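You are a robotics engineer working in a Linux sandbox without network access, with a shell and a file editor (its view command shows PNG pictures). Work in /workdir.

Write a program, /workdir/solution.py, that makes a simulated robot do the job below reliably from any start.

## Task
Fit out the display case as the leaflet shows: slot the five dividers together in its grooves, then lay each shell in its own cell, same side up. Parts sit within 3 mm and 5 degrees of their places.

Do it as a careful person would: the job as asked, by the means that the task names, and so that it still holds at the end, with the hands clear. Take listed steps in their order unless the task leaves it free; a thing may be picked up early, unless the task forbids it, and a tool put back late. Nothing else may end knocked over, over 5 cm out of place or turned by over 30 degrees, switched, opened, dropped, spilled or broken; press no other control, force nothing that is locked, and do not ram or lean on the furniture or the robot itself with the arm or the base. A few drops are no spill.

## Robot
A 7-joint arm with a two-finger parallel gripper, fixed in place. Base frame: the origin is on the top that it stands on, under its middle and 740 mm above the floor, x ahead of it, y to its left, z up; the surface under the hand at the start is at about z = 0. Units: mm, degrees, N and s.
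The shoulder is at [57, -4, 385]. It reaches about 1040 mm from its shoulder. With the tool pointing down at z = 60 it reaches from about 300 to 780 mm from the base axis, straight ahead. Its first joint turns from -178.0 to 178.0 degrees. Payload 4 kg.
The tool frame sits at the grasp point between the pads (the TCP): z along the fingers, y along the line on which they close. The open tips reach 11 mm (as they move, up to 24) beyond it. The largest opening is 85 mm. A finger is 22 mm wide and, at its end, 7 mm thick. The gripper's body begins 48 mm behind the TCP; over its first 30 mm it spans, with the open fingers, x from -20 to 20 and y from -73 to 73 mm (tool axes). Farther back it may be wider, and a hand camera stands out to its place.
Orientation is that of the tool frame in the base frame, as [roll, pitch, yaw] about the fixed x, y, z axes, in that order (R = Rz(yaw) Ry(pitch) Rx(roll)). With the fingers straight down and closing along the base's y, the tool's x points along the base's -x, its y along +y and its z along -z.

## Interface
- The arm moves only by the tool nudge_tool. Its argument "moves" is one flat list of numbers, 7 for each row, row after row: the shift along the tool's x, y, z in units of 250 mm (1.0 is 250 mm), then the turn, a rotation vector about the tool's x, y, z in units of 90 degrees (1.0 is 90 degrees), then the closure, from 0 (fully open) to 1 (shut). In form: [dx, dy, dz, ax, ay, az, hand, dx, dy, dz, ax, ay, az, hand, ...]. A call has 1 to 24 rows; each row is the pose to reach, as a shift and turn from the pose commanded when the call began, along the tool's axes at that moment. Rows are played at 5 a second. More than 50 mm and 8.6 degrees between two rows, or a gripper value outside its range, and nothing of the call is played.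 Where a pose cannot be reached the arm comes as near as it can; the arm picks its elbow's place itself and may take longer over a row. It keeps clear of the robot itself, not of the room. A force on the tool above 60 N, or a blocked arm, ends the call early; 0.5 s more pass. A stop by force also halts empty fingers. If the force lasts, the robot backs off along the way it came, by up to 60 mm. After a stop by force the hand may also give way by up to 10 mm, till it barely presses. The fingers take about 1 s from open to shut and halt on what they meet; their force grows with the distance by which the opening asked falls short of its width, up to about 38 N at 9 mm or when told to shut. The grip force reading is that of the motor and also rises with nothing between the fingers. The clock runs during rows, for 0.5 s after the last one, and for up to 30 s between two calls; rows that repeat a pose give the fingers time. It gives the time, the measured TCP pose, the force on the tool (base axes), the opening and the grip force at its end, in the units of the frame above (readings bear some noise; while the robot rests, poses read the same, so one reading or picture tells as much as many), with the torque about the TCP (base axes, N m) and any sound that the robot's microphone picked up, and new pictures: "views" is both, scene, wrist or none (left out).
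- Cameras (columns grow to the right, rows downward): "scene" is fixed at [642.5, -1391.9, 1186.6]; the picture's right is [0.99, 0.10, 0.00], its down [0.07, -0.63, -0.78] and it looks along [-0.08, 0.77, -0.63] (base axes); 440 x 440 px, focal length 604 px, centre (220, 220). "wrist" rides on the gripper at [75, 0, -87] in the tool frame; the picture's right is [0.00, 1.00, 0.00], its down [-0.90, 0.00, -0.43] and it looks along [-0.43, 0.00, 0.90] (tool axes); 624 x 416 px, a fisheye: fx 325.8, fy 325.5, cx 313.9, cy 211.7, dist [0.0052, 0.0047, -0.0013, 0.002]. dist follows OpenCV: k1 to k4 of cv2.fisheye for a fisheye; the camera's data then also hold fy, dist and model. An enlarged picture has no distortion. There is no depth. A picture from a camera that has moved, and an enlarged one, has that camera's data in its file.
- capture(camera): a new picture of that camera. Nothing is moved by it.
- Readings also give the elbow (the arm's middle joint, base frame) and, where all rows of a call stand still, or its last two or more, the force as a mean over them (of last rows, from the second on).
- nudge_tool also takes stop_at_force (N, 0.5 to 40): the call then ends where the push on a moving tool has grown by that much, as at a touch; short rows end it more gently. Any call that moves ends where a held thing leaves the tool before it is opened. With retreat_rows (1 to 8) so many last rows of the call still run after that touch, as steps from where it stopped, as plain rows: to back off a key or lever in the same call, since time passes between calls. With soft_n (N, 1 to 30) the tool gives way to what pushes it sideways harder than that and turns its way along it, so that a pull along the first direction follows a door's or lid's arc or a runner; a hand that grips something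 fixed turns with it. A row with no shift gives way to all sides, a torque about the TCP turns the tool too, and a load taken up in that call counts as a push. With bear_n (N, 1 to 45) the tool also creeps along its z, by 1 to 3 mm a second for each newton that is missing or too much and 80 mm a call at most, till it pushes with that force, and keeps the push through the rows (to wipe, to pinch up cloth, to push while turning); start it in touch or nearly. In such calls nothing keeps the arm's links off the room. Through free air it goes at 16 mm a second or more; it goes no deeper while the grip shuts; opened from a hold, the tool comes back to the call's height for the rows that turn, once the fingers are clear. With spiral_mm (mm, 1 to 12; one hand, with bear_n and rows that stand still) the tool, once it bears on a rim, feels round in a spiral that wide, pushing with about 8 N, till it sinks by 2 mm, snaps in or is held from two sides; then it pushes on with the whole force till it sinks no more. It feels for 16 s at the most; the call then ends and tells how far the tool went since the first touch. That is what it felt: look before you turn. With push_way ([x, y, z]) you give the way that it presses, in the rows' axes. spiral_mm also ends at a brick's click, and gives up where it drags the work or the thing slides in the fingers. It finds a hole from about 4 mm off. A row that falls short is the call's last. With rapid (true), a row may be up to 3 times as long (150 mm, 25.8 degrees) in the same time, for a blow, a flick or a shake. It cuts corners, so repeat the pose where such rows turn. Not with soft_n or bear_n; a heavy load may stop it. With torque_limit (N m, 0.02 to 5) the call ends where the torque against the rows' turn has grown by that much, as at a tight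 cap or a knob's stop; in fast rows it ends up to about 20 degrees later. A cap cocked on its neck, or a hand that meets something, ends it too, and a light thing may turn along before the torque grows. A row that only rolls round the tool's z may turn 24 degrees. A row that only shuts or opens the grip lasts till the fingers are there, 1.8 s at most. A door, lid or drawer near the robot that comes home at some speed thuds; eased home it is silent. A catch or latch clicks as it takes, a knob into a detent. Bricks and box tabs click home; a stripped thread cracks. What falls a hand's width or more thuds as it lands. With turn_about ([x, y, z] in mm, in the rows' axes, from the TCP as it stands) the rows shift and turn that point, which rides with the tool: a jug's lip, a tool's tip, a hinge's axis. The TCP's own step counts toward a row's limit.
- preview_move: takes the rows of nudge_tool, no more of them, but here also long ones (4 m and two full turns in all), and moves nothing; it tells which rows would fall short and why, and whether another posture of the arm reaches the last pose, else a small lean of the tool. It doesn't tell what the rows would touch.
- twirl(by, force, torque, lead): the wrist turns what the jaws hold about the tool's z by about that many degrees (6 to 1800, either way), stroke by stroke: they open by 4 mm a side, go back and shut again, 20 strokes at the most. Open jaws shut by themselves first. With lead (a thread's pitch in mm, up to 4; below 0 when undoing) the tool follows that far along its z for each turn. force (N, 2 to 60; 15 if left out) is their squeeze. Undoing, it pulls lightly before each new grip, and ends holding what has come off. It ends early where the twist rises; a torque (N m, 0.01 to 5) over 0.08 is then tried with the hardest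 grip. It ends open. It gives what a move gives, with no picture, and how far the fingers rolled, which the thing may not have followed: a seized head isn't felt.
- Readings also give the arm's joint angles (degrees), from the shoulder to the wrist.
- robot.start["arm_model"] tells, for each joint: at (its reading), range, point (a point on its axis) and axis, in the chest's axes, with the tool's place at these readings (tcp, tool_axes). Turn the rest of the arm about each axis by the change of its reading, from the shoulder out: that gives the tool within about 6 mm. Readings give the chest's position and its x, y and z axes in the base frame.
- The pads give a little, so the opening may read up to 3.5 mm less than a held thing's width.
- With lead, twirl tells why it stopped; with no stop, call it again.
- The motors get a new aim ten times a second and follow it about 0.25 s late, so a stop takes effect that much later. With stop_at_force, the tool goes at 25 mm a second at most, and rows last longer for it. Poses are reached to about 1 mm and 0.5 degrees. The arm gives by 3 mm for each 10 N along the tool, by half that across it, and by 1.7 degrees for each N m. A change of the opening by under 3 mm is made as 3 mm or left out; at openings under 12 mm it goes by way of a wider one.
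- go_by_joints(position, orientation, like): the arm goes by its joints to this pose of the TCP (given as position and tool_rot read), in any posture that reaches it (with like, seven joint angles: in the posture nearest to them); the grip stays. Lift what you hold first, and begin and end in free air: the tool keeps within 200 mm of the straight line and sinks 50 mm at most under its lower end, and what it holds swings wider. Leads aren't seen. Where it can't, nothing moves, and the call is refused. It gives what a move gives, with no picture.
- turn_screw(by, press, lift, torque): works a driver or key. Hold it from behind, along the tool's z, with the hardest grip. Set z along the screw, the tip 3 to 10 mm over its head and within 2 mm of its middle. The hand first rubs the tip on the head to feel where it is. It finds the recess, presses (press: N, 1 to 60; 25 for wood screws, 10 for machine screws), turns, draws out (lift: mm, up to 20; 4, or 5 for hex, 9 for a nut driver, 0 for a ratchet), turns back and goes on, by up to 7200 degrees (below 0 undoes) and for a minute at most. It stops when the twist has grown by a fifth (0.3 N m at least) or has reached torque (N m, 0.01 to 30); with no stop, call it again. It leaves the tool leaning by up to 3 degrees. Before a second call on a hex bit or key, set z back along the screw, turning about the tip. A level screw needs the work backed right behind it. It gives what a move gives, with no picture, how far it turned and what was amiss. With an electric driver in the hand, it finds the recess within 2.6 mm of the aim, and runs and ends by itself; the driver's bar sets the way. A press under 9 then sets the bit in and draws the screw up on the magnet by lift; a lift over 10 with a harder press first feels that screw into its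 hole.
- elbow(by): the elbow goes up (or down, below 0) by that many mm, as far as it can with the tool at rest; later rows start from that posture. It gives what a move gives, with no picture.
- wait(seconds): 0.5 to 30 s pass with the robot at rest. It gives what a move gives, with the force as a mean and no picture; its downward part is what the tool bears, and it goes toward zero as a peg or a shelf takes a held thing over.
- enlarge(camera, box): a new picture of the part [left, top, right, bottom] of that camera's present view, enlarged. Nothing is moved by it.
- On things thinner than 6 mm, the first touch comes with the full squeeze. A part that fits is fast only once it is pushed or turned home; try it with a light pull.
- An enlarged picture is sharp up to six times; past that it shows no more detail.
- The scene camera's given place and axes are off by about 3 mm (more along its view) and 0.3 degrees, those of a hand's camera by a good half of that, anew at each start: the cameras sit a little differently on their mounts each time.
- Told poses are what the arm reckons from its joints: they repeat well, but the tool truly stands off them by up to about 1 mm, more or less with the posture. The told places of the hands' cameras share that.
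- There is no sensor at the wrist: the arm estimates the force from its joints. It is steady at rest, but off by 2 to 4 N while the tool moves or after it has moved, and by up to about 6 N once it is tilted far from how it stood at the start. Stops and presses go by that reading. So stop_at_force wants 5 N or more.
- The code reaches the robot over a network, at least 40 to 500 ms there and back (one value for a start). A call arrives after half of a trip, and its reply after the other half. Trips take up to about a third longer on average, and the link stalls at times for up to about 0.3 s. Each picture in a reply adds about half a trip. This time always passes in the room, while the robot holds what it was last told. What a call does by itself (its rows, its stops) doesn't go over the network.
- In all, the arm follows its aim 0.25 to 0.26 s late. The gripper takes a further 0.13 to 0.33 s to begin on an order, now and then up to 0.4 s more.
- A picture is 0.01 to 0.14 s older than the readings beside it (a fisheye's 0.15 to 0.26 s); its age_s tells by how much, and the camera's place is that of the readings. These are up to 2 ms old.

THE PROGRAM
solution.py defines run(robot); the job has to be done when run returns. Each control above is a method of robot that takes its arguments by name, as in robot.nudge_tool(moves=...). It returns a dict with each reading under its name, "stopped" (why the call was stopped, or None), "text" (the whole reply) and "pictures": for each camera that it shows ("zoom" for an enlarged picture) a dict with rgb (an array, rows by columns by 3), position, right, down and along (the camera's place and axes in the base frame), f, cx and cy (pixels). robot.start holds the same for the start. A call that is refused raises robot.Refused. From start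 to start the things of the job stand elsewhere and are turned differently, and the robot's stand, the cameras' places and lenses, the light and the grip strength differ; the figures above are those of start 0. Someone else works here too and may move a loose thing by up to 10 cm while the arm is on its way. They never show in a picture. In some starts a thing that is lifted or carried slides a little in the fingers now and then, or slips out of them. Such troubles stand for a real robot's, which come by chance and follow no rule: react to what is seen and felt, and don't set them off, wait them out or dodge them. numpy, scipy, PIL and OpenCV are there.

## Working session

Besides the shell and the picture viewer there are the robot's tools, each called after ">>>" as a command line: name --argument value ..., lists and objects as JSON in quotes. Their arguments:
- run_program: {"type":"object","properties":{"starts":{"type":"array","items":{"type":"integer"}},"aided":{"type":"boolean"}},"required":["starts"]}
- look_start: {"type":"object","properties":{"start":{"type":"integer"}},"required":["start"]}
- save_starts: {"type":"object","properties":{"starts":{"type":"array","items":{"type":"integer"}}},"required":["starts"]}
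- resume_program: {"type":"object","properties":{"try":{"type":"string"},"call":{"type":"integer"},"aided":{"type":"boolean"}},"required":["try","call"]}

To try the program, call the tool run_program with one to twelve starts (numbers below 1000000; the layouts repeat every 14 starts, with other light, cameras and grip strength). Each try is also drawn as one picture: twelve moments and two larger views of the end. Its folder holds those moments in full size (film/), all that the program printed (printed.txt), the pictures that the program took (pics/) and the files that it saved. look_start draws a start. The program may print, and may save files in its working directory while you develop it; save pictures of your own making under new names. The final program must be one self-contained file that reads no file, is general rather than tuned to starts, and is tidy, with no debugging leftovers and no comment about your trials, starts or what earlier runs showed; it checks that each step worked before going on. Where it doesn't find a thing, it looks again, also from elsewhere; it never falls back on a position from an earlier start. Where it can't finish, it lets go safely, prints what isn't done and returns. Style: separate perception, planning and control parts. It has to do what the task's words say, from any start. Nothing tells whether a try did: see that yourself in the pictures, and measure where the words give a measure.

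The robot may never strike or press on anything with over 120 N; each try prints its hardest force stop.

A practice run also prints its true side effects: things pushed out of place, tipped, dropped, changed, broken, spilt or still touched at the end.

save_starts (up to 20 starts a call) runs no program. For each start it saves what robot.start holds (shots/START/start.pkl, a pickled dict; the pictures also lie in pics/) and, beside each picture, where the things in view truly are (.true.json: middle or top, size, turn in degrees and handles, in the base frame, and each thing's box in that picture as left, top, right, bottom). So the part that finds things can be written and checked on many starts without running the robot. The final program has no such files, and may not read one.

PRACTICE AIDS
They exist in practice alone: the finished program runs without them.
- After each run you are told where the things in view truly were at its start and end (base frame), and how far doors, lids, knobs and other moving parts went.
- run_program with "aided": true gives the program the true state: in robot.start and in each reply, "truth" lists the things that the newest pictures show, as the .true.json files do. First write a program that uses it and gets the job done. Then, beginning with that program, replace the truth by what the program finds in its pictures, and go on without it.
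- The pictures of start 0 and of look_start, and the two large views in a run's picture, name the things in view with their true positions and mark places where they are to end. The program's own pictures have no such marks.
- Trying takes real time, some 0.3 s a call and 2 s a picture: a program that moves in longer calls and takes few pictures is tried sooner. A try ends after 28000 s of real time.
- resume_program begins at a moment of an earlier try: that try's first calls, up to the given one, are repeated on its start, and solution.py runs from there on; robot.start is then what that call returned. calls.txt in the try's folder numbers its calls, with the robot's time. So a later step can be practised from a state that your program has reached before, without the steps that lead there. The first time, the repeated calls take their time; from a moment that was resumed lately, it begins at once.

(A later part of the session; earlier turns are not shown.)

>>> run_program --starts '[601,602,603,604,605,606,607,608,609,610,611,612]'

```text
start 601: the program ran to its end; ended at 879 s after 607 calls; force stops 0; side effects: none; picture: runs/053_start601/film.png
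truly, at the start (base frame, mm): display case middle [370.0, 280.0, 20.0], turned -2.0 degrees; long divider middle [75.0, 256.0, 19.0], turned -1.0 degrees; long divider middle [77.0, 336.0, 19.0], turned -1.0 degrees; short divider middle [74.0, 216.0, 19.0], turned -1.0 degrees; short divider middle [76.0, 296.0, 19.0], turned -1.0 degrees; short divider middle [78.0, 376.0, 19.0], turned -1.0 degrees; scallop shell middle [660.0, 325.0, 16.0], turned 74.0 degrees; cockle shell middle [724.0, 202.0, 19.0], turned 89.0 degrees; mussel shell middle [596.0, 388.0, 16.0], turned 98.0 degrees; clam shell middle [660.0, 264.0, 16.0], turned 113.0 degrees; whelk shell middle [724.0, 387.0, 18.0], turned 72.0 degrees; snail shell middle [596.0, 202.0, 19.0], turned 65.0 degrees; turret shell middle [724.0, 264.0, 16.0], turned 100.0 degrees; periwinkle shell middle [660.0, 388.0, 18.0], turned 85.0 degrees; urchin shell middle [596.0, 264.0, 18.0], turned 76.0 degrees; tiger cowrie shell middle [724.0, 326.0, 18.0], turned 111.0 degrees
truly, at the end (base frame, mm): display case middle [370.0, 280.0, 20.0], turned -2.0 degrees; long divider middle [370.0, 265.0, 19.0], turned -2.0 degrees; long divider middle [373.0, 326.0, 19.0], turned -2.0 degrees; short divider middle [432.0, 293.0, 19.0], turned 88.0 degrees; short divider middle [371.0, 296.0, 19.0], turned 88.0 degrees; short divider middle [310.0, 298.0, 19.0], turned 88.0 degrees; scallop shell middle [281.0, 360.0, 16.0], turned 57.0 degrees; cockle shell middle [343.0, 358.0, 19.0], turned 58.0 degrees; mussel shell middle [403.0, 355.0, 16.0], turned 57.0 degrees; clam shell middle [466.0, 353.0, 16.0], turned 57.0 degrees; whelk shell middle [280.0, 300.0, 18.0], turned 57.0 degrees; snail shell middle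 [341.0, 297.0, 19.0], turned 58.0 degrees; turret shell middle [401.0, 295.0, 16.0], turned 58.0 degrees; periwinkle shell middle [462.0, 293.0, 18.0], turned 57.0 degrees; urchin shell middle [278.0, 239.0, 18.0], turned 59.0 degrees; tiger cowrie shell middle [338.0, 235.0, 18.0], turned 57.0 degrees
[606 874s] SHELL teal turban [0.3 1.5] -0.2
[607 878s] done

start 602: the program ran to its end; ended at 909 s after 636 calls; force stops 0; side effects: none; picture: runs/053_start602/film.png
truly, at the start (base frame, mm): display case middle [472.0, -66.0, 20.0], turned -46.0 degrees; long divider middle [195.0, 161.0, 19.0], turned -42.0 degrees; long divider middle [249.0, 221.0, 19.0], turned -42.0 degrees; short divider middle [168.0, 131.0, 19.0], turned -42.0 degrees; short divider middle [222.0, 191.0, 19.0], turned -42.0 degrees; short divider middle [275.0, 250.0, 19.0], turned -42.0 degrees; scallop shell middle [697.0, -236.0, 16.0], turned 29.0 degrees; cockle shell middle [655.0, -369.0, 19.0], turned 44.0 degrees; mussel shell middle [696.0, -147.0, 16.0], turned 53.0 degrees; clam shell middle [654.0, -280.0, 16.0], turned 68.0 degrees; whelk shell middle [786.0, -238.0, 18.0], turned 27.0 degrees; snail shell middle [564.0, -279.0, 19.0], turned 20.0 degrees; turret shell middle [699.0, -325.0, 16.0], turned 55.0 degrees; periwinkle shell middle [741.0, -193.0, 18.0], turned 40.0 degrees; urchin shell middle [608.0, -235.0, 18.0], turned 31.0 degrees; tiger cowrie shell middle [743.0, -282.0, 18.0], turned 66.0 degrees
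truly, at the end (base frame, mm): display case middle [472.0, -66.0, 20.0], turned -46.0 degrees; long divider middle [462.0, -76.0, 19.0], turned -46.0 degrees; long divider middle [506.0, -34.0, 19.0], turned -46.0 degrees; short divider middle [526.0, -98.0, 19.0], turned 44.0 degrees; short divider middle [484.0, -55.0, 19.0], turned 44.0 degrees; short divider middle [441.0, -11.0, 19.0], turned 44.0 degrees; scallop shell middle [464.0, 53.0, 16.0], turned 13.0 degrees; cockle shell middle [507.0, 9.0, 19.0], turned 14.0 degrees; mussel shell middle [549.0, -34.0, 16.0], turned 15.0 degrees; clam shell middle [592.0, -78.0, 16.0], turned 14.0 degrees; whelk shell middle [420.0, 11.0, 18.0], turned 12.0 degrees; snail shell middle [463.0, -33.0, 19.0], turned 15.0 degrees; turret shell middle [505.0, -77.0, 16.0], turned 14.0 degrees; periwinkle shell middle [547.0, -120.0, 18.0], turned 14.0 degrees; urchin shell middle [376.0, -32.0, 18.0], turned 16.0 degrees; tiger cowrie shell middle [419.0, -75.0, 18.0], turned 12.0 degrees
[635 905s] SHELL teal turban [-0.   1.3] -0.3
[636 909s] done

start 603: the program ran to its end; ended at 863 s after 629 calls; force stops 0; side effects: none; picture: runs/053_start603/film.png
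truly, at the start (base frame, mm): display case middle [465.0, -75.0, 20.0], turned -41.0 degrees; long divider middle [213.0, 135.0, 19.0], turned -23.0 degrees; long divider middle [244.0, 208.0, 19.0], turned -23.0 degrees; short divider middle [198.0, 98.0, 19.0], turned -23.0 degrees; short divider middle [229.0, 171.0, 19.0], turned -23.0 degrees; short divider middle [260.0, 245.0, 19.0], turned -23.0 degrees; scallop shell middle [697.0, -236.0, 16.0], turned 29.0 degrees; cockle shell middle [655.0, -369.0, 19.0], turned 44.0 degrees; mussel shell middle [696.0, -147.0, 16.0], turned 53.0 degrees; clam shell middle [654.0, -280.0, 16.0], turned 68.0 degrees; whelk shell middle [786.0, -238.0, 18.0], turned 27.0 degrees; snail shell middle [564.0, -279.0, 19.0], turned 20.0 degrees; turret shell middle [699.0, -325.0, 16.0], turned 55.0 degrees; periwinkle shell middle [741.0, -193.0, 18.0], turned 40.0 degrees; urchin shell middle [608.0, -235.0, 18.0], turned 31.0 degrees; tiger cowrie shell middle [743.0, -282.0, 18.0], turned 66.0 degrees
truly, at the end (base frame, mm): display case middle [465.0, -76.0, 20.0], turned -41.0 degrees; long divider middle [455.0, -87.0, 19.0], turned -41.0 degrees; long divider middle [495.0, -41.0, 19.0], turned -41.0 degrees; short divider middle [521.0, -104.0, 19.0], turned 49.0 degrees; short divider middle [475.0, -63.0, 19.0], turned 49.0 degrees; short divider middle [429.0, -23.0, 19.0], turned 49.0 degrees; scallop shell middle [446.0, 42.0, 16.0], turned 18.0 degrees; cockle shell middle [493.0, 1.0, 19.0], turned 19.0 degrees; mussel shell middle [539.0, -38.0, 16.0], turned 20.0 degrees; clam shell middle [585.0, -78.0, 16.0], turned 19.0 degrees; whelk shell middle [406.0, -5.0, 18.0], turned 18.0 degrees; snail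 shell middle [452.0, -45.0, 19.0], turned 18.0 degrees; turret shell middle [498.0, -85.0, 16.0], turned 18.0 degrees; periwinkle shell middle [544.0, -125.0, 18.0], turned 20.0 degrees; urchin shell middle [366.0, -51.0, 18.0], turned 19.0 degrees; tiger cowrie shell middle [411.0, -91.0, 18.0], turned 17.0 degrees
[628 860s] SHELL teal turban [0.6 0.1] 0.1
[629 863s] done

start 604: the program ran to its end; ended at 1020 s after 737 calls; force stops 0; side effects: none; picture: runs/053_start604/film.png
truly, at the start (base frame, mm): display case middle [373.0, 286.0, 20.0], turned -2.0 degrees; long divider middle [73.0, 258.0, 19.0], turned 1.0 degrees; long divider middle [72.0, 338.0, 19.0], turned 1.0 degrees; short divider middle [74.0, 218.0, 19.0], turned 1.0 degrees; short divider middle [72.0, 298.0, 19.0], turned 1.0 degrees; short divider middle [71.0, 378.0, 19.0], turned 1.0 degrees; scallop shell middle [660.0, 325.0, 16.0], turned 74.0 degrees; cockle shell middle [724.0, 202.0, 19.0], turned 89.0 degrees; mussel shell middle [596.0, 388.0, 16.0], turned 98.0 degrees; clam shell middle [660.0, 264.0, 16.0], turned 113.0 degrees; whelk shell middle [724.0, 387.0, 18.0], turned 72.0 degrees; snail shell middle [596.0, 202.0, 19.0], turned 65.0 degrees; turret shell middle [724.0, 264.0, 16.0], turned 100.0 degrees; periwinkle shell middle [660.0, 388.0, 18.0], turned 85.0 degrees; urchin shell middle [596.0, 264.0, 18.0], turned 76.0 degrees; tiger cowrie shell middle [724.0, 326.0, 18.0], turned 111.0 degrees
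truly, at the end (base frame, mm): display case middle [373.0, 286.0, 20.0], turned -2.0 degrees; long divider middle [372.0, 271.0, 19.0], turned -2.0 degrees; long divider middle [375.0, 332.0, 19.0], turned -2.0 degrees; short divider middle [434.0, 300.0, 19.0], turned 88.0 degrees; short divider middle [373.0, 302.0, 19.0], turned 88.0 degrees; short divider middle [313.0, 304.0, 19.0], turned 88.0 degrees; scallop shell middle [284.0, 366.0, 16.0], turned 57.0 degrees; cockle shell middle [346.0, 364.0, 19.0], turned 58.0 degrees; mussel shell middle [407.0, 362.0, 16.0], turned 57.0 degrees; clam shell middle [467.0, 359.0, 16.0], turned 57.0 degrees; whelk shell middle [283.0, 305.0, 18.0], turned 57.0 degrees; snail shell middle [343.0, 301.0, 19.0], turned 58.0 degrees; turret shell middle [403.0, 300.0, 16.0], turned 57.0 degrees; periwinkle shell middle [466.0, 298.0, 18.0], turned 58.0 degrees; urchin shell middle [279.0, 244.0, 18.0], turned 56.0 degrees; tiger cowrie shell middle [341.0, 241.0, 18.0], turned 55.0 degrees
[736 1016s] SHELL teal turban [0.3 0.8] 1.4
[737 1020s] done

start 605: the program ran to its end; ended at 859 s after 640 calls; force stops 0; side effects: none; picture: runs/053_start605/film.png
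truly, at the start (base frame, mm): display case middle [465.0, -59.0, 20.0], turned -45.0 degrees; long divider middle [211.0, 160.0, 19.0], turned -47.0 degrees; long divider middle [270.0, 215.0, 19.0], turned -47.0 degrees; short divider middle [182.0, 133.0, 19.0], turned -47.0 degrees; short divider middle [241.0, 187.0, 19.0], turned -47.0 degrees; short divider middle [299.0, 242.0, 19.0], turned -47.0 degrees; scallop shell middle [697.0, -236.0, 16.0], turned 29.0 degrees; cockle shell middle [655.0, -369.0, 19.0], turned 44.0 degrees; mussel shell middle [696.0, -147.0, 16.0], turned 53.0 degrees; clam shell middle [654.0, -280.0, 16.0], turned 68.0 degrees; whelk shell middle [786.0, -238.0, 18.0], turned 27.0 degrees; snail shell middle [564.0, -279.0, 19.0], turned 20.0 degrees; turret shell middle [699.0, -325.0, 16.0], turned 55.0 degrees; periwinkle shell middle [741.0, -193.0, 18.0], turned 40.0 degrees; urchin shell middle [608.0, -235.0, 18.0], turned 31.0 degrees; tiger cowrie shell middle [743.0, -282.0, 18.0], turned 66.0 degrees
truly, at the end (base frame, mm): display case middle [465.0, -59.0, 20.0], turned -45.0 degrees; long divider middle [455.0, -69.0, 19.0], turned -45.0 degrees; long divider middle [499.0, -27.0, 19.0], turned -45.0 degrees; short divider middle [519.0, -91.0, 19.0], turned 44.0 degrees; short divider middle [477.0, -48.0, 19.0], turned 44.0 degrees; short divider middle [434.0, -4.0, 19.0], turned 45.0 degrees; scallop shell middle [456.0, 60.0, 16.0], turned 13.0 degrees; cockle shell middle [500.0, 16.0, 19.0], turned 14.0 degrees; mussel shell middle [541.0, -27.0, 16.0], turned 14.0 degrees; clam shell middle [584.0, -70.0, 16.0], turned 14.0 degrees; whelk shell middle [413.0, 15.0, 18.0], turned 14.0 degrees; snail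 shell middle [456.0, -28.0, 19.0], turned 15.0 degrees; turret shell middle [498.0, -70.0, 16.0], turned 15.0 degrees; periwinkle shell middle [541.0, -114.0, 18.0], turned 15.0 degrees; urchin shell middle [370.0, -27.0, 18.0], turned 15.0 degrees; tiger cowrie shell middle [412.0, -70.0, 18.0], turned 14.0 degrees
[639 855s] SHELL teal turban [1.  0.6] 0.5
[640 859s] done

start 606: the program ran to its end; ended at 1031 s after 617 calls; force stops 0; side effects: none; picture: runs/053_start606/film.png
truly, at the start (base frame, mm): display case middle [465.0, -82.0, 20.0], turned -48.0 degrees; long divider middle [219.0, 114.0, 19.0], turned -45.0 degrees; long divider middle [275.0, 170.0, 19.0], turned -45.0 degrees; short divider middle [190.0, 86.0, 19.0], turned -45.0 degrees; short divider middle [247.0, 142.0, 19.0], turned -45.0 degrees; short divider middle [303.0, 199.0, 19.0], turned -45.0 degrees; scallop shell middle [697.0, -236.0, 16.0], turned 29.0 degrees; cockle shell middle [655.0, -369.0, 19.0], turned 44.0 degrees; mussel shell middle [696.0, -147.0, 16.0], turned 53.0 degrees; clam shell middle [654.0, -280.0, 16.0], turned 68.0 degrees; whelk shell middle [786.0, -238.0, 18.0], turned 27.0 degrees; snail shell middle [564.0, -279.0, 19.0], turned 20.0 degrees; turret shell middle [699.0, -325.0, 16.0], turned 55.0 degrees; periwinkle shell middle [741.0, -193.0, 18.0], turned 40.0 degrees; urchin shell middle [608.0, -235.0, 18.0], turned 31.0 degrees; tiger cowrie shell middle [743.0, -282.0, 18.0], turned 66.0 degrees
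truly, at the end (base frame, mm): display case middle [465.0, -82.0, 20.0], turned -48.0 degrees; long divider middle [454.0, -92.0, 19.0], turned -48.0 degrees; long divider middle [500.0, -52.0, 19.0], turned -48.0 degrees; short divider middle [518.0, -117.0, 19.0], turned 42.0 degrees; short divider middle [477.0, -72.0, 19.0], turned 42.0 degrees; short divider middle [436.0, -26.0, 19.0], turned 42.0 degrees; scallop shell middle [460.0, 37.0, 16.0], turned 11.0 degrees; cockle shell middle [502.0, -9.0, 19.0], turned 12.0 degrees; mussel shell middle [543.0, -53.0, 16.0], turned 12.0 degrees; clam shell middle [583.0, -99.0, 16.0], turned 11.0 degrees; whelk shell middle [416.0, -5.0, 18.0], turned 10.0 degrees; snail shell middle [456.0, -51.0, 19.0], turned 13.0 degrees; turret shell middle [497.0, -94.0, 16.0], turned 12.0 degrees; periwinkle shell middle [538.0, -140.0, 18.0], turned 12.0 degrees; urchin shell middle [370.0, -44.0, 18.0], turned 13.0 degrees; tiger cowrie shell middle [411.0, -90.0, 18.0], turned 10.0 degrees
[616 1026s] SHELL teal turban [-0.7  0.6] 0.4
[617 1031s] done

start 607: the program ran to its end; ended at 1007 s after 636 calls; force stops 0; side effects: none; picture: runs/053_start607/film.png
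truly, at the start (base frame, mm): display case middle [455.0, -71.0, 20.0], turned -48.0 degrees; long divider middle [218.0, 140.0, 19.0], turned -48.0 degrees; long divider middle [278.0, 193.0, 19.0], turned -48.0 degrees; short divider middle [189.0, 113.0, 19.0], turned -48.0 degrees; short divider middle [248.0, 166.0, 19.0], turned -48.0 degrees; short divider middle [308.0, 220.0, 19.0], turned -48.0 degrees; scallop shell middle [697.0, -236.0, 16.0], turned 29.0 degrees; cockle shell middle [655.0, -369.0, 19.0], turned 44.0 degrees; mussel shell middle [696.0, -147.0, 16.0], turned 53.0 degrees; clam shell middle [654.0, -280.0, 16.0], turned 68.0 degrees; whelk shell middle [786.0, -238.0, 18.0], turned 27.0 degrees; snail shell middle [564.0, -279.0, 19.0], turned 20.0 degrees; turret shell middle [699.0, -325.0, 16.0], turned 55.0 degrees; periwinkle shell middle [741.0, -193.0, 18.0], turned 40.0 degrees; urchin shell middle [608.0, -235.0, 18.0], turned 31.0 degrees; tiger cowrie shell middle [743.0, -282.0, 18.0], turned 66.0 degrees
truly, at the end (base frame, mm): display case middle [455.0, -71.0, 20.0], turned -48.0 degrees; long divider middle [444.0, -81.0, 19.0], turned -48.0 degrees; long divider middle [489.0, -40.0, 19.0], turned -48.0 degrees; short divider middle [508.0, -105.0, 19.0], turned 42.0 degrees; short divider middle [466.0, -60.0, 19.0], turned 42.0 degrees; short divider middle [426.0, -15.0, 19.0], turned 42.0 degrees; scallop shell middle [450.0, 49.0, 16.0], turned 10.0 degrees; cockle shell middle [491.0, 3.0, 19.0], turned 11.0 degrees; mussel shell middle [533.0, -42.0, 16.0], turned 13.0 degrees; clam shell middle [573.0, -88.0, 16.0], turned 12.0 degrees; whelk shell middle [405.0, 8.0, 18.0], turned 12.0 degrees; snail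 shell middle [446.0, -38.0, 19.0], turned 11.0 degrees; turret shell middle [487.0, -83.0, 16.0], turned 12.0 degrees; periwinkle shell middle [528.0, -129.0, 18.0], turned 12.0 degrees; urchin shell middle [360.0, -33.0, 18.0], turned 12.0 degrees; tiger cowrie shell middle [400.0, -78.0, 18.0], turned 11.0 degrees
[635 1003s] SHELL teal turban [-0.6  1.2] 0.2
[636 1007s] done

start 608: the program ran to its end; ended at 1025 s after 716 calls; force stops 0; side effects: none; picture: runs/053_start608/film.png
truly, at the start (base frame, mm): display case middle [376.0, 269.0, 20.0], turned 7.0 degrees; long divider middle [30.0, 261.0, 19.0], turned 2.0 degrees; long divider middle [27.0, 341.0, 19.0], turned 2.0 degrees; short divider middle [28.0, 301.0, 19.0], turned 2.0 degrees; short divider middle [25.0, 381.0, 19.0], turned 2.0 degrees; scallop shell middle [660.0, 325.0, 16.0], turned 74.0 degrees; cockle shell middle [724.0, 202.0, 19.0], turned 89.0 degrees; mussel shell middle [596.0, 388.0, 16.0], turned 98.0 degrees; clam shell middle [660.0, 264.0, 16.0], turned 113.0 degrees; whelk shell middle [724.0, 387.0, 18.0], turned 72.0 degrees; snail shell middle [596.0, 202.0, 19.0], turned 65.0 degrees; turret shell middle [724.0, 264.0, 16.0], turned 100.0 degrees; periwinkle shell middle [660.0, 388.0, 18.0], turned 85.0 degrees; urchin shell middle [596.0, 264.0, 18.0], turned 76.0 degrees; tiger cowrie shell middle [724.0, 326.0, 18.0], turned 111.0 degrees; conch shell middle [660.0, 202.0, 19.0], turned 102.0 degrees
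truly, at the end (base frame, mm): display case middle [377.0, 269.0, 20.0], turned 7.0 degrees; long divider middle [378.0, 255.0, 19.0], turned 7.0 degrees; long divider middle [371.0, 315.0, 19.0], turned 7.0 degrees; short divider middle [435.0, 292.0, 19.0], turned 97.0 degrees; short divider middle [374.0, 285.0, 19.0], turned 97.0 degrees; short divider middle [314.0, 277.0, 19.0], turned 97.0 degrees; scallop shell middle [277.0, 333.0, 16.0], turned 66.0 degrees; cockle shell middle [335.0, 341.0, 19.0], turned 67.0 degrees; mussel shell middle [397.0, 349.0, 16.0], turned 66.0 degrees; clam shell middle [458.0, 357.0, 16.0], turned 67.0 degrees; whelk shell middle [285.0, 272.0, 18.0], turned 66.0 degrees; snail shell middle [344.0, 280.0, 19.0], turned 69.0 degrees; turret shell middle [405.0, 288.0, 16.0], turned 67.0 degrees; periwinkle shell middle [464.0, 296.0, 18.0], turned 66.0 degrees; urchin shell middle [291.0, 212.0, 18.0], turned 68.0 degrees; tiger cowrie shell middle [352.0, 220.0, 18.0], turned 66.0 degrees
[715 1022s] SHELL teal turban [-0.4  1.2] 1.0
[716 1025s] done

start 609: the program ran to its end; ended at 926 s after 646 calls; force stops 0; side effects: none; picture: runs/053_start609/film.png
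truly, at the start (base frame, mm): display case middle [386.0, 284.0, 20.0], turned 0.0 degrees; long divider middle [80.0, 263.0, 19.0], turned 3.0 degrees; long divider middle [76.0, 343.0, 19.0], turned 3.0 degrees; short divider middle [81.0, 223.0, 19.0], turned 3.0 degrees; short divider middle [78.0, 303.0, 19.0], turned 3.0 degrees; short divider middle [74.0, 383.0, 19.0], turned 3.0 degrees; scallop shell middle [660.0, 326.0, 16.0], turned 74.0 degrees; cockle shell middle [724.0, 202.0, 19.0], turned 89.0 degrees; mussel shell middle [596.0, 388.0, 16.0], turned 98.0 degrees; clam shell middle [660.0, 264.0, 16.0], turned 113.0 degrees; whelk shell middle [724.0, 388.0, 18.0], turned 72.0 degrees; snail shell middle [596.0, 202.0, 19.0], turned 65.0 degrees; turret shell middle [724.0, 264.0, 16.0], turned 100.0 degrees; periwinkle shell middle [660.0, 388.0, 18.0], turned 85.0 degrees; urchin shell middle [596.0, 264.0, 18.0], turned 76.0 degrees; tiger cowrie shell middle [724.0, 326.0, 18.0], turned 111.0 degrees
truly, at the end (base frame, mm): display case middle [386.0, 284.0, 20.0], turned 0.0 degrees; long divider middle [385.0, 269.0, 19.0], turned 0.0 degrees; long divider middle [386.0, 330.0, 19.0], turned 0.0 degrees; short divider middle [447.0, 300.0, 19.0], turned 90.0 degrees; short divider middle [386.0, 300.0, 19.0], turned 90.0 degrees; short divider middle [325.0, 300.0, 19.0], turned 90.0 degrees; scallop shell middle [295.0, 360.0, 16.0], turned 59.0 degrees; cockle shell middle [356.0, 360.0, 19.0], turned 60.0 degrees; mussel shell middle [417.0, 361.0, 16.0], turned 60.0 degrees; clam shell middle [478.0, 360.0, 16.0], turned 60.0 degrees; whelk shell middle [295.0, 299.0, 18.0], turned 58.0 degrees; snail shell middle [357.0,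 300.0, 19.0], turned 60.0 degrees; turret shell middle [417.0, 299.0, 16.0], turned 60.0 degrees; periwinkle shell middle [478.0, 299.0, 18.0], turned 59.0 degrees; urchin shell middle [294.0, 238.0, 18.0], turned 60.0 degrees; tiger cowrie shell middle [356.0, 239.0, 18.0], turned 59.0 degrees
[645 922s] SHELL teal turban [0.1 1.2] -0.7
[646 926s] done

start 610: the program ran to its end; ended at 821 s after 596 calls; force stops 0; side effects: none; picture: runs/053_start610/film.png
truly, at the start (base frame, mm): display case middle [480.0, -86.0, 20.0], turned -45.0 degrees; long divider middle [219.0, 115.0, 19.0], turned -28.0 degrees; long divider middle [257.0, 186.0, 19.0], turned -28.0 degrees; short divider middle [200.0, 80.0, 19.0], turned -28.0 degrees; short divider middle [238.0, 151.0, 19.0], turned -28.0 degrees; short divider middle [276.0, 221.0, 19.0], turned -28.0 degrees; scallop shell middle [697.0, -236.0, 16.0], turned 29.0 degrees; cockle shell middle [655.0, -369.0, 19.0], turned 44.0 degrees; mussel shell middle [696.0, -147.0, 16.0], turned 53.0 degrees; clam shell middle [654.0, -280.0, 16.0], turned 68.0 degrees; whelk shell middle [786.0, -238.0, 18.0], turned 27.0 degrees; snail shell middle [564.0, -279.0, 19.0], turned 20.0 degrees; turret shell middle [699.0, -325.0, 16.0], turned 55.0 degrees; periwinkle shell middle [741.0, -193.0, 18.0], turned 40.0 degrees; urchin shell middle [608.0, -235.0, 18.0], turned 31.0 degrees; tiger cowrie shell middle [743.0, -282.0, 18.0], turned 66.0 degrees
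truly, at the end (base frame, mm): display case middle [480.0, -86.0, 20.0], turned -45.0 degrees; long divider middle [469.0, -96.0, 19.0], turned -45.0 degrees; long divider middle [512.0, -54.0, 19.0], turned -45.0 degrees; short divider middle [534.0, -118.0, 19.0], turned 45.0 degrees; short divider middle [491.0, -75.0, 19.0], turned 45.0 degrees; short divider middle [448.0, -32.0, 19.0], turned 45.0 degrees; scallop shell middle [469.0, 32.0, 16.0], turned 14.0 degrees; cockle shell middle [513.0, -10.0, 19.0], turned 15.0 degrees; mussel shell middle [555.0, -52.0, 16.0], turned 15.0 degrees; clam shell middle [599.0, -97.0, 16.0], turned 15.0 degrees; whelk shell middle [425.0, -12.0, 18.0], turned 14.0 degrees; snail shell middle [470.0, -55.0, 19.0], turned 14.0 degrees; turret shell middle [512.0, -97.0, 16.0], turned 15.0 degrees; periwinkle shell middle [556.0, -140.0, 18.0], turned 16.0 degrees; urchin shell middle [383.0, -54.0, 18.0], turned 17.0 degrees; tiger cowrie shell middle [426.0, -98.0, 18.0], turned 15.0 degrees
[595 817s] SHELL teal turban [0.4 1.3] -0.2
[596 821s] done

start 611: the program ran to its end; ended at 807 s after 632 calls; force stops 0; side effects: none; picture: runs/053_start611/film.png
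truly, at the start (base frame, mm): display case middle [466.0, -72.0, 20.0], turned -47.0 degrees; long divider middle [199.0, 164.0, 19.0], turned -44.0 degrees; long divider middle [254.0, 222.0, 19.0], turned -44.0 degrees; short divider middle [171.0, 135.0, 19.0], turned -44.0 degrees; short divider middle [226.0, 193.0, 19.0], turned -44.0 degrees; short divider middle [281.0, 251.0, 19.0], turned -44.0 degrees; scallop shell middle [697.0, -236.0, 16.0], turned 29.0 degrees; cockle shell middle [655.0, -369.0, 19.0], turned 44.0 degrees; mussel shell middle [696.0, -147.0, 16.0], turned 53.0 degrees; clam shell middle [654.0, -280.0, 16.0], turned 68.0 degrees; whelk shell middle [786.0, -238.0, 18.0], turned 27.0 degrees; snail shell middle [564.0, -279.0, 19.0], turned 20.0 degrees; turret shell middle [699.0, -325.0, 16.0], turned 55.0 degrees; periwinkle shell middle [741.0, -193.0, 18.0], turned 40.0 degrees; urchin shell middle [608.0, -235.0, 18.0], turned 31.0 degrees; tiger cowrie shell middle [743.0, -282.0, 18.0], turned 66.0 degrees
truly, at the end (base frame, mm): display case middle [466.0, -72.0, 20.0], turned -47.0 degrees; long divider middle [456.0, -82.0, 19.0], turned -47.0 degrees; long divider middle [500.0, -40.0, 19.0], turned -47.0 degrees; short divider middle [519.0, -106.0, 19.0], turned 43.0 degrees; short divider middle [478.0, -61.0, 19.0], turned 43.0 degrees; short divider middle [436.0, -16.0, 19.0], turned 43.0 degrees; scallop shell middle [460.0, 47.0, 16.0], turned 13.0 degrees; cockle shell middle [501.0, 3.0, 19.0], turned 13.0 degrees; mussel shell middle [543.0, -41.0, 16.0], turned 12.0 degrees; clam shell middle [584.0, -86.0, 16.0], turned 12.0 degrees; whelk shell middle [416.0, 6.0, 18.0], turned 11.0 degrees; snail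 shell middle [458.0, -40.0, 19.0], turned 12.0 degrees; turret shell middle [498.0, -83.0, 16.0], turned 13.0 degrees; periwinkle shell middle [540.0, -128.0, 18.0], turned 12.0 degrees; urchin shell middle [372.0, -35.0, 18.0], turned 13.0 degrees; tiger cowrie shell middle [412.0, -80.0, 18.0], turned 12.0 degrees
[631 804s] SHELL teal turban [0.1 0.3] 0.4
[632 807s] done

start 612: the program ran to its end; ended at 852 s after 619 calls; force stops 0; side effects: none; picture: runs/053_start612/film.png
truly, at the start (base frame, mm): display case middle [478.0, -77.0, 20.0], turned -41.0 degrees; long divider middle [217.0, 135.0, 19.0], turned -47.0 degrees; long divider middle [276.0, 190.0, 19.0], turned -47.0 degrees; short divider middle [188.0, 108.0, 19.0], turned -47.0 degrees; short divider middle [246.0, 163.0, 19.0], turned -47.0 degrees; short divider middle [305.0, 217.0, 19.0], turned -47.0 degrees; scallop shell middle [697.0, -236.0, 16.0], turned 29.0 degrees; cockle shell middle [655.0, -369.0, 19.0], turned 44.0 degrees; mussel shell middle [696.0, -147.0, 16.0], turned 53.0 degrees; clam shell middle [654.0, -280.0, 16.0], turned 68.0 degrees; whelk shell middle [786.0, -238.0, 18.0], turned 27.0 degrees; snail shell middle [564.0, -279.0, 19.0], turned 20.0 degrees; turret shell middle [699.0, -325.0, 16.0], turned 55.0 degrees; periwinkle shell middle [741.0, -193.0, 18.0], turned 40.0 degrees; urchin shell middle [608.0, -235.0, 18.0], turned 31.0 degrees; tiger cowrie shell middle [743.0, -282.0, 18.0], turned 66.0 degrees
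truly, at the end (base frame, mm): display case middle [478.0, -77.0, 20.0], turned -41.0 degrees; long divider middle [469.0, -89.0, 19.0], turned -41.0 degrees; long divider middle [508.0, -43.0, 19.0], turned -41.0 degrees; short divider middle [534.0, -106.0, 19.0], turned 49.0 degrees; short divider middle [488.0, -65.0, 19.0], turned 49.0 degrees; short divider middle [442.0, -25.0, 19.0], turned 49.0 degrees; scallop shell middle [459.0, 40.0, 16.0], turned 18.0 degrees; cockle shell middle [506.0, 1.0, 19.0], turned 19.0 degrees; mussel shell middle [552.0, -39.0, 16.0], turned 20.0 degrees; clam shell middle [598.0, -79.0, 16.0], turned 18.0 degrees; whelk shell middle [419.0, -5.0, 18.0], turned 18.0 degrees; snail shell middle [465.0, -46.0, 19.0], turned 18.0 degrees; turret shell middle [512.0, -85.0, 16.0], turned 19.0 degrees; periwinkle shell middle [558.0, -125.0, 18.0], turned 19.0 degrees; urchin shell middle [379.0, -50.0, 18.0], turned 18.0 degrees; tiger cowrie shell middle [426.0, -91.0, 18.0], turned 19.0 degrees
[618 848s] SHELL teal turban [0.2 1.2] 0.1
[619 852s] done
```

```bash
cd /workdir/dev; for d in ../runs/053_start*; do echo -n "$(basename $d): "; grep -E "^\[[0-9]+ [0-9]+s\] ([a-z]+ [a-z ]+: |survey|giving|not done|Traceback|looking|overview failed)|left the tool|RELAY" $d/out.txt | cut -c1-80 | tr '\n' '|'; echo " nudges $(grep -c nudge $d/out.txt)"; done; cat ../src/70_dividers.py | grep -v '#D$'
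```

```text
053_start601:  nudges 1
053_start602:  nudges 3
053_start603:  nudges 5
053_start604: [30 44s]   STOP stopped in row 5: the held thing left the tool; the commanded po|[30 44s] back long divider: the arm stopped on its way|[262 344s] right short divider: the arm can't get down to it| nudges 6
053_start605:  nudges 3
053_start606:  nudges 2
053_start607:  nudges 5
053_start608: [179 240s]   STOP stopped in row 4: the held thing left the tool; the commanded |[179 240s] middle short divider: the arm stopped on its way| nudges 6
053_start609: [355 522s] blue mussel: the fingers missed it| nudges 1
053_start610:  nudges 2
053_start611: [425 561s] violet snail: the fingers met something on their way down| nudges 2
053_start612: [60 84s]   STOP stopped in row 4: the held thing left the tool; the commanded po|[60 84s] front long divider: the arm stopped on its way| nudges 0


# ---------------------------------------------------------------------------------------------
# Control: dividers
# ---------------------------------------------------------------------------------------------

DIVIDER_OPENING = 17.0


class DividerFitter:
    """Brings one divider from the rack into its grooves.

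    It is in the hand (`hold` is its frame there), astray (about `lost_at`), on the table (`stood`) or in the rack.
    `blocked` holds the grips to which the arm did not get through. `top_known` is False while its notches are unseen.
    """

    def __init__(self, bench, divider):
        self.bench, self.arm, self.divider = bench, bench.arm, divider
        self.hold = self.lost_at = self.stood = None
        self.blocked, self.top_known = set(), True

    def fit(self):
        for _ in range(20):
            try:
                if self._holding():
                    self._put_down()
                elif self.lost_at is not None:
                    self._find()
                elif self._take():
                    self._insert()
            except Failure as failure:
                print(f"{self.divider.name}: {failure}")
            if self.divider in self.bench.seated:
                return True
        return False

    def _holding(self):
        if self.hold is not None and not self.arm.is_holding:
            self._lose((self.arm.pose * self.hold).at)
        return self.hold is not None

    def _lose(self, point):
        self.hold, self.lost_at = None, point
        self.bench.racked.discard(self.divider)

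    def _grip(self, frame):
        self.arm.open_to(0.0)
        self.hold, self.lost_at = squared_in_jaws(self.arm.pose.inverse() * frame), None
        self.blocked.clear()
        self.bench.racked.discard(self.divider)

    def _let_go(self, gap):
        """Opens the jaws and rises. Until it is seen or known to stand, the divider counts as astray."""
        self._lose((self.arm.pose * self.hold).at)
        self.arm.open_to(self.arm.opening + 2 * gap)
        self.arm.travel([self.arm.aim.raised(ABOVE_ALL)], 20.0)

    def _lift(self, way):
        self.arm.travel(way[2:3], 10.0)
        self.arm.travel(way[1::-1], 25.0)
        if not self._holding():
            raise Failure("the fingers missed it")

    def _seat(self):
        return self.bench.case * self.divider.seat

    def _place(self):
        return self.stood or self.bench.rack * self.divider.slot

    def _way_down(self, frame, grip):
        return way_down(divider_grip(frame, *grip), frame, self.divider.length, DRAW if grip[0] >= 70.0 else 0.0)

    def _choose_grip(self):
        grips, place = FITTING_GRIPS[self.divider.length] + FETCHING_GRIPS, self._place()
        for grip in sorted(grips, key=lambda g: (g in self.blocked, not is_comfortable(divider_grip(place, *g)))):
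            if self.arm.can_reach(self._way_down(place, grip)):
                return grip
        raise Failure("it is out of reach")

    def _take(self):
        """Lifts the divider from where it stands; True if the grip will do for fitting it."""
        arm, bench, length = self.arm, self.bench, self.divider.length
        bench.go_to_hub(self._place().yaw)
        arm.open_to(DIVIDER_OPENING)
        grip = self._choose_grip()
        arm.travel(self._way_down(self._place(), grip)[:1])
        view = arm.look()
        if not (self.stood or bench.refit_rack(view)):
            bench.go_to_hub(bench.rack.yaw)
            bench.overview()
            raise Failure("the rack is not where it was")
        frame = find_standing(view, self._place(), length, 2.0)
        if frame:
            if not arm.venture(self._way_down(frame, grip)[1:3]):
                self.blocked.add(grip)
                raise Failure("the arm can't get down to it")
            frame = find_standing(arm.look(), frame, length, 1.5)
        way = self._way_down(frame or self._place(), grip)
        if frame and arm.line(way[2]) and arm.lower_to(way[3], 2.0):
            self._grip(frame)
            self._lift(way)
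            return grip in FITTING_GRIPS[length]
        if arm.cramped:
            self.blocked.add(grip)
        else:
            self._lose(self._place().at)
        if arm.aim.at[2] < way[1].at[2]:
            arm.travel(way[2::-1], 25.0)
        raise Failure("the arm can't get down to it" if arm.cramped else "it doesn't stand where it did")

    def _find(self):
        """Looks for the divider and takes it, unless it has fallen into its own grooves or its own clips."""
        bench, length = self.bench, self.divider.length
        bench.go_to_hub(bench.case.yaw - 90.0)
        self.arm.open_to(FULL_OPENING)
        frame, certain = bench.find_stray(self.divider, self.lost_at)
        self.top_known = certain or frame.at[2] < FLOOR
        slot = bench.rack * self.divider.slot
        slot = slot * Pose([slot.local(frame.at)[0], 0.0, 0.0])
        if is_in_grooves(frame, self._seat(), length, DIVIDER_HEIGHT if length == SHORT else ENTERED):
            bench.seated.add(self.divider)
        elif is_in_grooves(frame, slot, length, 5.0):
            self.stood, self.lost_at = slot, None
        else:
            self.lost_at = frame.at
            self._fetch_stray(frame)

    def _fetch_stray(self, frame):
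        arm, bench, length = self.arm, self.bench, self.divider.length
        bench.go_to_hub(bench.case.yaw - 90.0)
        grips = list(islice(stray_grips(frame, length, bench.leaflet, bench.obstacles()), 120))
        for draw, (hand, opening) in product((0.0, DRAW), grips):
            way = way_down(hand, frame, length, draw)
            if arm.can_reach(way):
                break
        else:
            return self._drag_clear(frame)
        arm.open_to(opening)
        if not arm.venture(way[:3]):
            raise Failure("the arm can't get down to it")
        if not arm.touch_down(hand, 8.0):
            arm.travel(way[2::-1], 25.0)
            raise Failure("the fingers met something on their way down")
        self._grip(frame)
        self._lift(way)

    def _drag_clear(self, frame):
        """Draws the divider away from what it lies against, under the shut fingertips."""
        arm, bench, length = self.arm, self.bench, self.divider.length
        shift = DRAG * free_side(frame, length, bench.obstacles())
        for hand in islice(pressing_hands(frame, length, shift, bench.leaflet, bench.obstacles()), 40):
            way = way_down(hand, frame, length, 0.0)
            if arm.can_reach(way + [hand.shifted(shift)]):
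                break
        else:
            raise Failure("the fingers can't get at it")
        arm.open_to(0.0)
        arm.travel(way[:3])
        arm.lower_to(hand.raised(-8.0), 0.0, stride=4.0)
        if abs(arm.pose.at[2] - hand.at[2]) < 7.0:
            arm.line(arm.aim.raised(-3.0))
            arm.line(arm.aim.shifted(shift), 5.0, stop_at_force=25.0)
            self.lost_at = frame.at + shift
        arm.travel([arm.aim.raised(ABOVE_CLIPS)], 10.0)

    def _put_down(self):
        """Puts the held divider where it can be taken with a better grip."""
        by_faces = abs(self.hold.axes[1, 1]) > 0.5
        if by_faces != (self.arm.opening < 2 * DIVIDER_THICKNESS) or not self.top_known:
            self._lay_flat()
        elif by_faces:
            self._stand_on_table()
        else:
            self._turn_upright()

    def _carry_to(self, hands):
        """Brings the hand to the easiest of these poses, and lowers the held divider till it rests."""
        arm = self.arm
        hand = min(hands, key=lambda each: (not is_comfortable(each), abs(wrap(each.heading - arm.aim.heading))))
        arm.rise_to(CLEAR_HEIGHT + 10.0)
        arm.raise_elbow()
        way = [hand.raised(CLEAR_HEIGHT + 10.0 - hand.at[2])]
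        if arm.cramped or abs(wrap(hand.heading - arm.aim.heading)) > 40.0 or not arm.can_reach(way + [hand]):
            self.bench.go_to_hub(hand.heading, TURNING_HEIGHT)
            way.insert(0, hand.raised(TURNING_HEIGHT - hand.at[2]))
        arm.travel(way)
        if not self.bench.case_has_stayed():
            raise Failure("the case is not where it was")
        arm.travel([hand.raised(15.0)])
        if not arm.touch_down(hand.raised(-6.0), 18.0, 0.0):
            raise Failure("it met something on its way down")

    def _stand_on_table(self):
        place = self.bench.case * REGRIP_PLACE
        self._carry_to(level_hands(place, self.hold))
        self._let_go(6.0)
        self.stood, self.lost_at = place, None

    def _lay_flat(self):
        """Let go slanting, a divider comes to lie flat on the table however it is held, and shows its notches."""
        places = [rolled(self.bench.case * REGRIP_PLACE, roll) for roll in (35.0, 125.0)]
        self._carry_to([hand for place in places for hand in level_hands(place, self.hold)])
        self._let_go(15.0)

    def _turn_upright(self):
        """Lays the flat divider on the front panel and takes it again from the front, by its faces."""
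        arm, bench, length = self.arm, self.bench, self.divider.length
        for end, heading in product((1, -1), (0.0, 180.0)):
            frame = on_panel(bench.case, length, end)
            hand, slanted = side_grip(frame, length, heading)
            way = [Pose.hand(hand.at + 100.0 * UP, hand.heading), hand * Pose([0.0, 0.0, -50.0])]
            if arm.can_reach(way + [hand]):
                break
        else:
            raise Failure("the front panel is out of reach")
        self._carry_to(level_hands(frame, self.hold))
        self._let_go(5.0)
        arm.open_to(32.0)
        arm.travel(way)
        if not arm.feel_to(hand):
            arm.travel(way[::-1])
            raise Failure("the fingers met something at the front panel")
        self._grip(slanted)
        arm.travel([hand.raised(30.0)], 10.0)
        arm.travel(way[:1])

    def _measure(self, doubt):
        """Measures the case and the held divider in one picture; False if the case has been moved."""
        view, length = self.arm.look(), self.divider.length
        if not self.bench.refit_case(view, doubt, held=True):
            return False
        frame, support = fit_divider(view, self.arm.pose * self.hold, length, 0.5, ANY_CHANGE_OF_TONE)
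        offset = end_offset(view, frame, length, 20.0)
        if support < 0.6 or (offset is None and doubt < 1.0):
            raise Failure("it has shifted in the fingers")
        self.hold = self.arm.pose.inverse() * frame * Pose([offset or 0.0, 0.0, 0.0])
        return True

    def _hand_above_seat(self, height):
        return self._seat().raised(height) * self.hold.inverse()

    def _insert(self):
        arm, bench, divider = self.arm, self.bench, self.divider
        level = Pose.flat(*bench.case.at[:2], self._place().yaw, DIVIDER_TOP + ABOVE_ALL) * self.hold.inverse()
        arm.travel([level, self._hand_above_seat(ABOVE_ALL)])
        for _ in range(3):
            if self._measure(2.0) and self._line_up():
                break
            bench.overview()
            arm.travel([self._hand_above_seat(ABOVE_ALL)])
        else:
            raise Failure("the case keeps moving")
        hand = arm.aim.raised(-divider.hover)
        if not self._enter_grooves(hand):
            arm.follow(stirring(hand.raised(ENTERED), 6.0), stop_at_force=20.0)
        if not self._press_home(hand) and divider.length == LONG:
            arm.line(hand.raised(divider.hover + 10.0), 8.0)
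            raise Failure("it didn't go into its grooves")
        self._let_go(5.0)
        frame = find_standing(arm.look(), self._seat(), divider.length, 1.0)
        if frame is None or not is_in_grooves(frame, self._seat(), divider.length, ENTERED):
            raise Failure("it hasn't stayed in its grooves")
        bench.seated.add(divider)

    def _enter_grooves(self, hand):
        """Lowers it a little way into its grooves. An end that stays on a wall tips it in the fingers."""
        arm = self.arm
        arrived = arm.lower_to(hand.raised(ENTERED), 2.5, 10.0, 4.0)
        arm.follow([arm.aim])
        offset = end_offset(arm.look(), arm.pose * self.hold, self.divider.length, 20.0)
        return arrived and offset is not None and abs(offset) < 0.6

    def _press_home(self, hand):
        """False if it stays proud. The crossings grip a short divider, so lifting it would pull out the long ones."""
        arm = self.arm
        force = 20.0 if self.divider.length == SHORT else 10.0
        overshoot = 2.0 + 0.3 * force
        arm.lower_to(hand.raised(-overshoot), overshoot + 1.5, force, 4.0)
        height = self._seat().local((arm.pose * self.hold).at)[2]
        return height < 2.0

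    def _square_up(self):
        """Stands a short divider across the long ones and takes it anew, for it may have sunk in the fingers."""
        arm, place = self.arm, self._seat() * SQUARING_PLACE
        hand = place * self.hold.inverse()
        arm.travel([hand.raised(15.0)])
        if not arm.touch_down(hand.raised(-3.0), 15.0, 0.0):
            raise Failure("it met something above the case")
        arm.open_to(DIVIDER_OPENING)
        arm.travel([hand])
        self._grip(place)
        arm.travel([hand.raised(4.0)])

    def _line_up(self):
        """Brings the divider just above its grooves and in line with them; False if the case has been moved."""
        arm, hover = self.arm, self.divider.hover
        if self.divider.length == SHORT:
            self._square_up()
        else:
            arm.travel([self._hand_above_seat(hover + 15.0)])
        if not arm.lower_to(self._hand_above_seat(hover), 1.0):
            raise Failure("it met something above the case")
        for _ in range(6):
            self._settle()
            if not self._measure(0.8):
                return False
            along, across, ends = misalignment(arm.pose * self.hold, self._seat(), self.divider.length)
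            if along < 0.45 and across + ends < 0.4:
                break
        if along > 1.5 or across + ends > 1.5:
            raise Failure("it won't line up with its grooves")
        return True

    def _settle(self):
        """The joints come to rest a little off their aim, so step away and back until they rest well."""
        arm, seat = self.arm, self._seat()
        wanted = goal = self._hand_above_seat(self.divider.hover)
        for step in range(10):
            along, across, ends = misalignment(arm.pose * self.hold, seat, self.divider.length)
            if along < 0.35 and across + ends < 0.3:
                return
            if step > 0:
                goal = goal.shifted(0.3 * (wanted.at - arm.pose.at) * [1, 1, 0])
            if step > 0 and ends > 0.2:
                goal = goal.swung(0.3 * wrap(wanted.heading - arm.pose.heading), goal.at)
            size = (1.4 + 0.15 * step) * (-1) ** step
            away = goal.swung(size, goal.at) if ends > 0.2 else goal.shifted(seat.axes @ [size, 0.8 * size, 0.0])
            if not arm.follow([away, goal, goal]):
                raise Failure("the arm stopped above the case")


def press_crossings(bench):
    """Presses every crossing flush; False if one stays proud."""
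    arm = bench.arm
    for force in (15.0, 25.0, 40.0, 40.0):
        try:
            bench.go_to_hub(bench.case.yaw - 90.0)
            if not bench.refit_case(arm.look(), 2.0):
                bench.overview()
            heights = [press(arm, bench.case, crossing, force) for crossing in CROSSINGS]
            if max(heights) < 1.5:
                return True
            for crossing, height in zip(CROSSINGS, heights):
                if height > 9.0:
                    ease_in(arm, bench.case, crossing, height)
        except Failure as failure:
            print(f"pressing the crossings: {failure}")
    return False


def press(arm, case, crossing, force):
    """Presses on a crossing with shut fingertips; gives the height by which it stays proud."""
    hand = fingertips_at(case.world(crossing), case.yaw - 90.0, 0.0, 0.0)
    if arm.closure < 1.0:
        arm.open_to(0.0)
    arm.travel([hand.raised(DIVIDER_HEIGHT + 3.0)])
    arm.lower_to(hand.raised(-2.0 - 0.3 * force), 3.5 + 0.3 * force, force, 3.0)
    height = arm.pose.at[2] - hand.at[2]
    arm.travel([hand.raised(DIVIDER_HEIGHT + 3.0)])
    return height


def ease_in(arm, case, crossing, height):
    """Takes a short divider near an end that rests on the wall, and stirs that end into its groove."""
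    near_end = case.world(crossing * [1, 2, 1]) + (height - DIVIDER_HEIGHT / 2) * UP
    hand = fingertips_at(near_end, case.yaw - 90.0, 0.0, DIVIDER_THICKNESS)
    arm.open_to(DIVIDER_OPENING)
    arm.travel([hand.raised(35.0)])
    if arm.lower_to(hand, 2.0):
        arm.open_to(0.0)
        arm.follow(stirring(hand.raised(-1.0), 3.0), stop_at_force=20.0)
        arm.open_to(DIVIDER_OPENING)
    arm.travel([hand.raised(35.0)])
```

```bash
cd /workdir/runs; awk -F'[][ ]' '$2>=346 && $2<=385' 053_start609/out.txt | cut -c1-210; echo; awk -F'[][ ]' '$2>=405 && $2<=452' 053_start611/out.txt | cut -c1-230
```

```text
[349 512s]    fit blue mussel [595.7 387.4] 38.1 0.72 1.0
[351 514s]    grip blue mussel -118 0 20.7
[355 522s]    gripped -9.2 [-2.2  0.   1.9] [-0.2  0.3 -0. ] [ 31.   72.9 -14.3  50.7  16.4  57.9  55.9]
[355 522s] blue mussel: the fingers missed it
[363 532s]    rack [-3.52  0.63] -0.42 0.93
[363 532s] overview 0.72 0.72 (385.0, 300.0, -0.2) (75.0, 305.0, 2.6) (659.0, 297.0, 0.0) (-162.0, 174.0, -2.2)
[367 535s]    fit blue mussel [605.1 377.6] -94.4 0.0 0.32
[371 540s]    rack [-5.16  0.15] -0.48 0.92
[371 540s] overview 0.73 0.71 (384.0, 300.0, -0.3) (74.0, 305.0, 2.5) (658.0, 296.0, 0.0) (-162.0, 174.0, -2.2)
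[374 543s]   search [596. 387.  16.] urchin 0.79 clam 0.78 periwinkle 0.71 mussel 0.67 turban 0.65 turret 0.64 cowrie 0.61 whelk 0.49 conch 0.33 cockle 0.30 snail 0.15 scallop 0.03
[378 552s]    fit blue mussel [633.1 349.8] 35.7 0.74 1.0
[380 554s]    grip blue mussel -118 0 20.7
[384 563s]    gripped -0.3 [-2.1 -0.1  0.5] [0.  0.3 0.1] [30.1 73.7 -4.2 46.9  4.5 59.6 64.1]

[407 538s]    case [-0.22  0.95] 0.14 0.83
[409 541s]    placed -0.1 [-1.2  0.  -0.6] [ 0.9  0.4 -0.4] [  5.5  51.4   1.  137.2  -8.8 -22.3  -8.9]
[414 548s]    case [ 0.42 -0.8 ] -0.1 0.92
[415 548s]    fit orange whelk [417.1   5.5] -48.7 0.72 0.9
[415 548s] SHELL orange whelk [0.8 1.1] -1.4
[419 554s]    fit violet snail [ 563.4 -278.7] -39.5 0.82 1.0
[421 556s]    grip violet snail -179 0 20.2
[424 560s]   STOP stopped in row 4: the force on the tool changed by as much as was asked; the commanded pose now lies on the ro [ 564.5 -279.3   48.8] [ 564.  -279.6   34.7] [-26.9  60.4   4.3  77.8  -5.9  41.9  -5.1]
[425 561s]   STOP stopped in row 2: the force on the tool changed by as much as was asked; the commanded pose now lies on the ro [ 564.1 -279.8   47.8] [ 564.  -279.6   34.7] [-27.   60.4   4.3  77.9  -5.9  41.8  -5. ]
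[425 561s] violet snail: the fingers met something on their way down
[433 570s]    rack [-4.34  0.04] 0.64 0.66
[433 570s] overview 0.66 0.8 (476.0, -59.0, -47.2) (224.0, 195.0, -43.4) (675.0, -255.0, -45.0) (-230.0, 146.0, 2.7)
[436 574s]   search [ 675. -255.    0.] urchin 0.84 snail 0.80 conch 0.79 turret 0.72 turban 0.63 cowrie 0.63 periwinkle 0.61 clam 0.37 cockle 0.22 whelk 0.06 scallop 0.05 mussel 0.02
[440 581s]    fit violet snail [ 562.5 -278.6] -39.5 0.84 1.0
[442 583s]    grip violet snail -179 10 20.2
[446 590s]    gripped -0.2 [-0.5  0.  -0.4] [-0.   0.3  0.1] [-26.1  57.5   3.3  91.4  -2.7  21.2  -8.5]
[449 593s]    case [2.22 0.01] 0.07 0.78
[451 596s]   STOP stopped in row 4: the force on the tool changed by as much as was asked; the commanded pose now lies on the ro [453.8 -35.7  36.4] [454.3 -36.5  35.7] [  7.6  50.5   9.8 123.8 -15.1  -0.4 -32.7]
[451 596s]    placed -0.2 [ 0.1 -0.4  0.4] [-0.5  0.8  0.2] [  7.6  50.5   9.8 123.8 -15.1  -0.4 -32.7]
```

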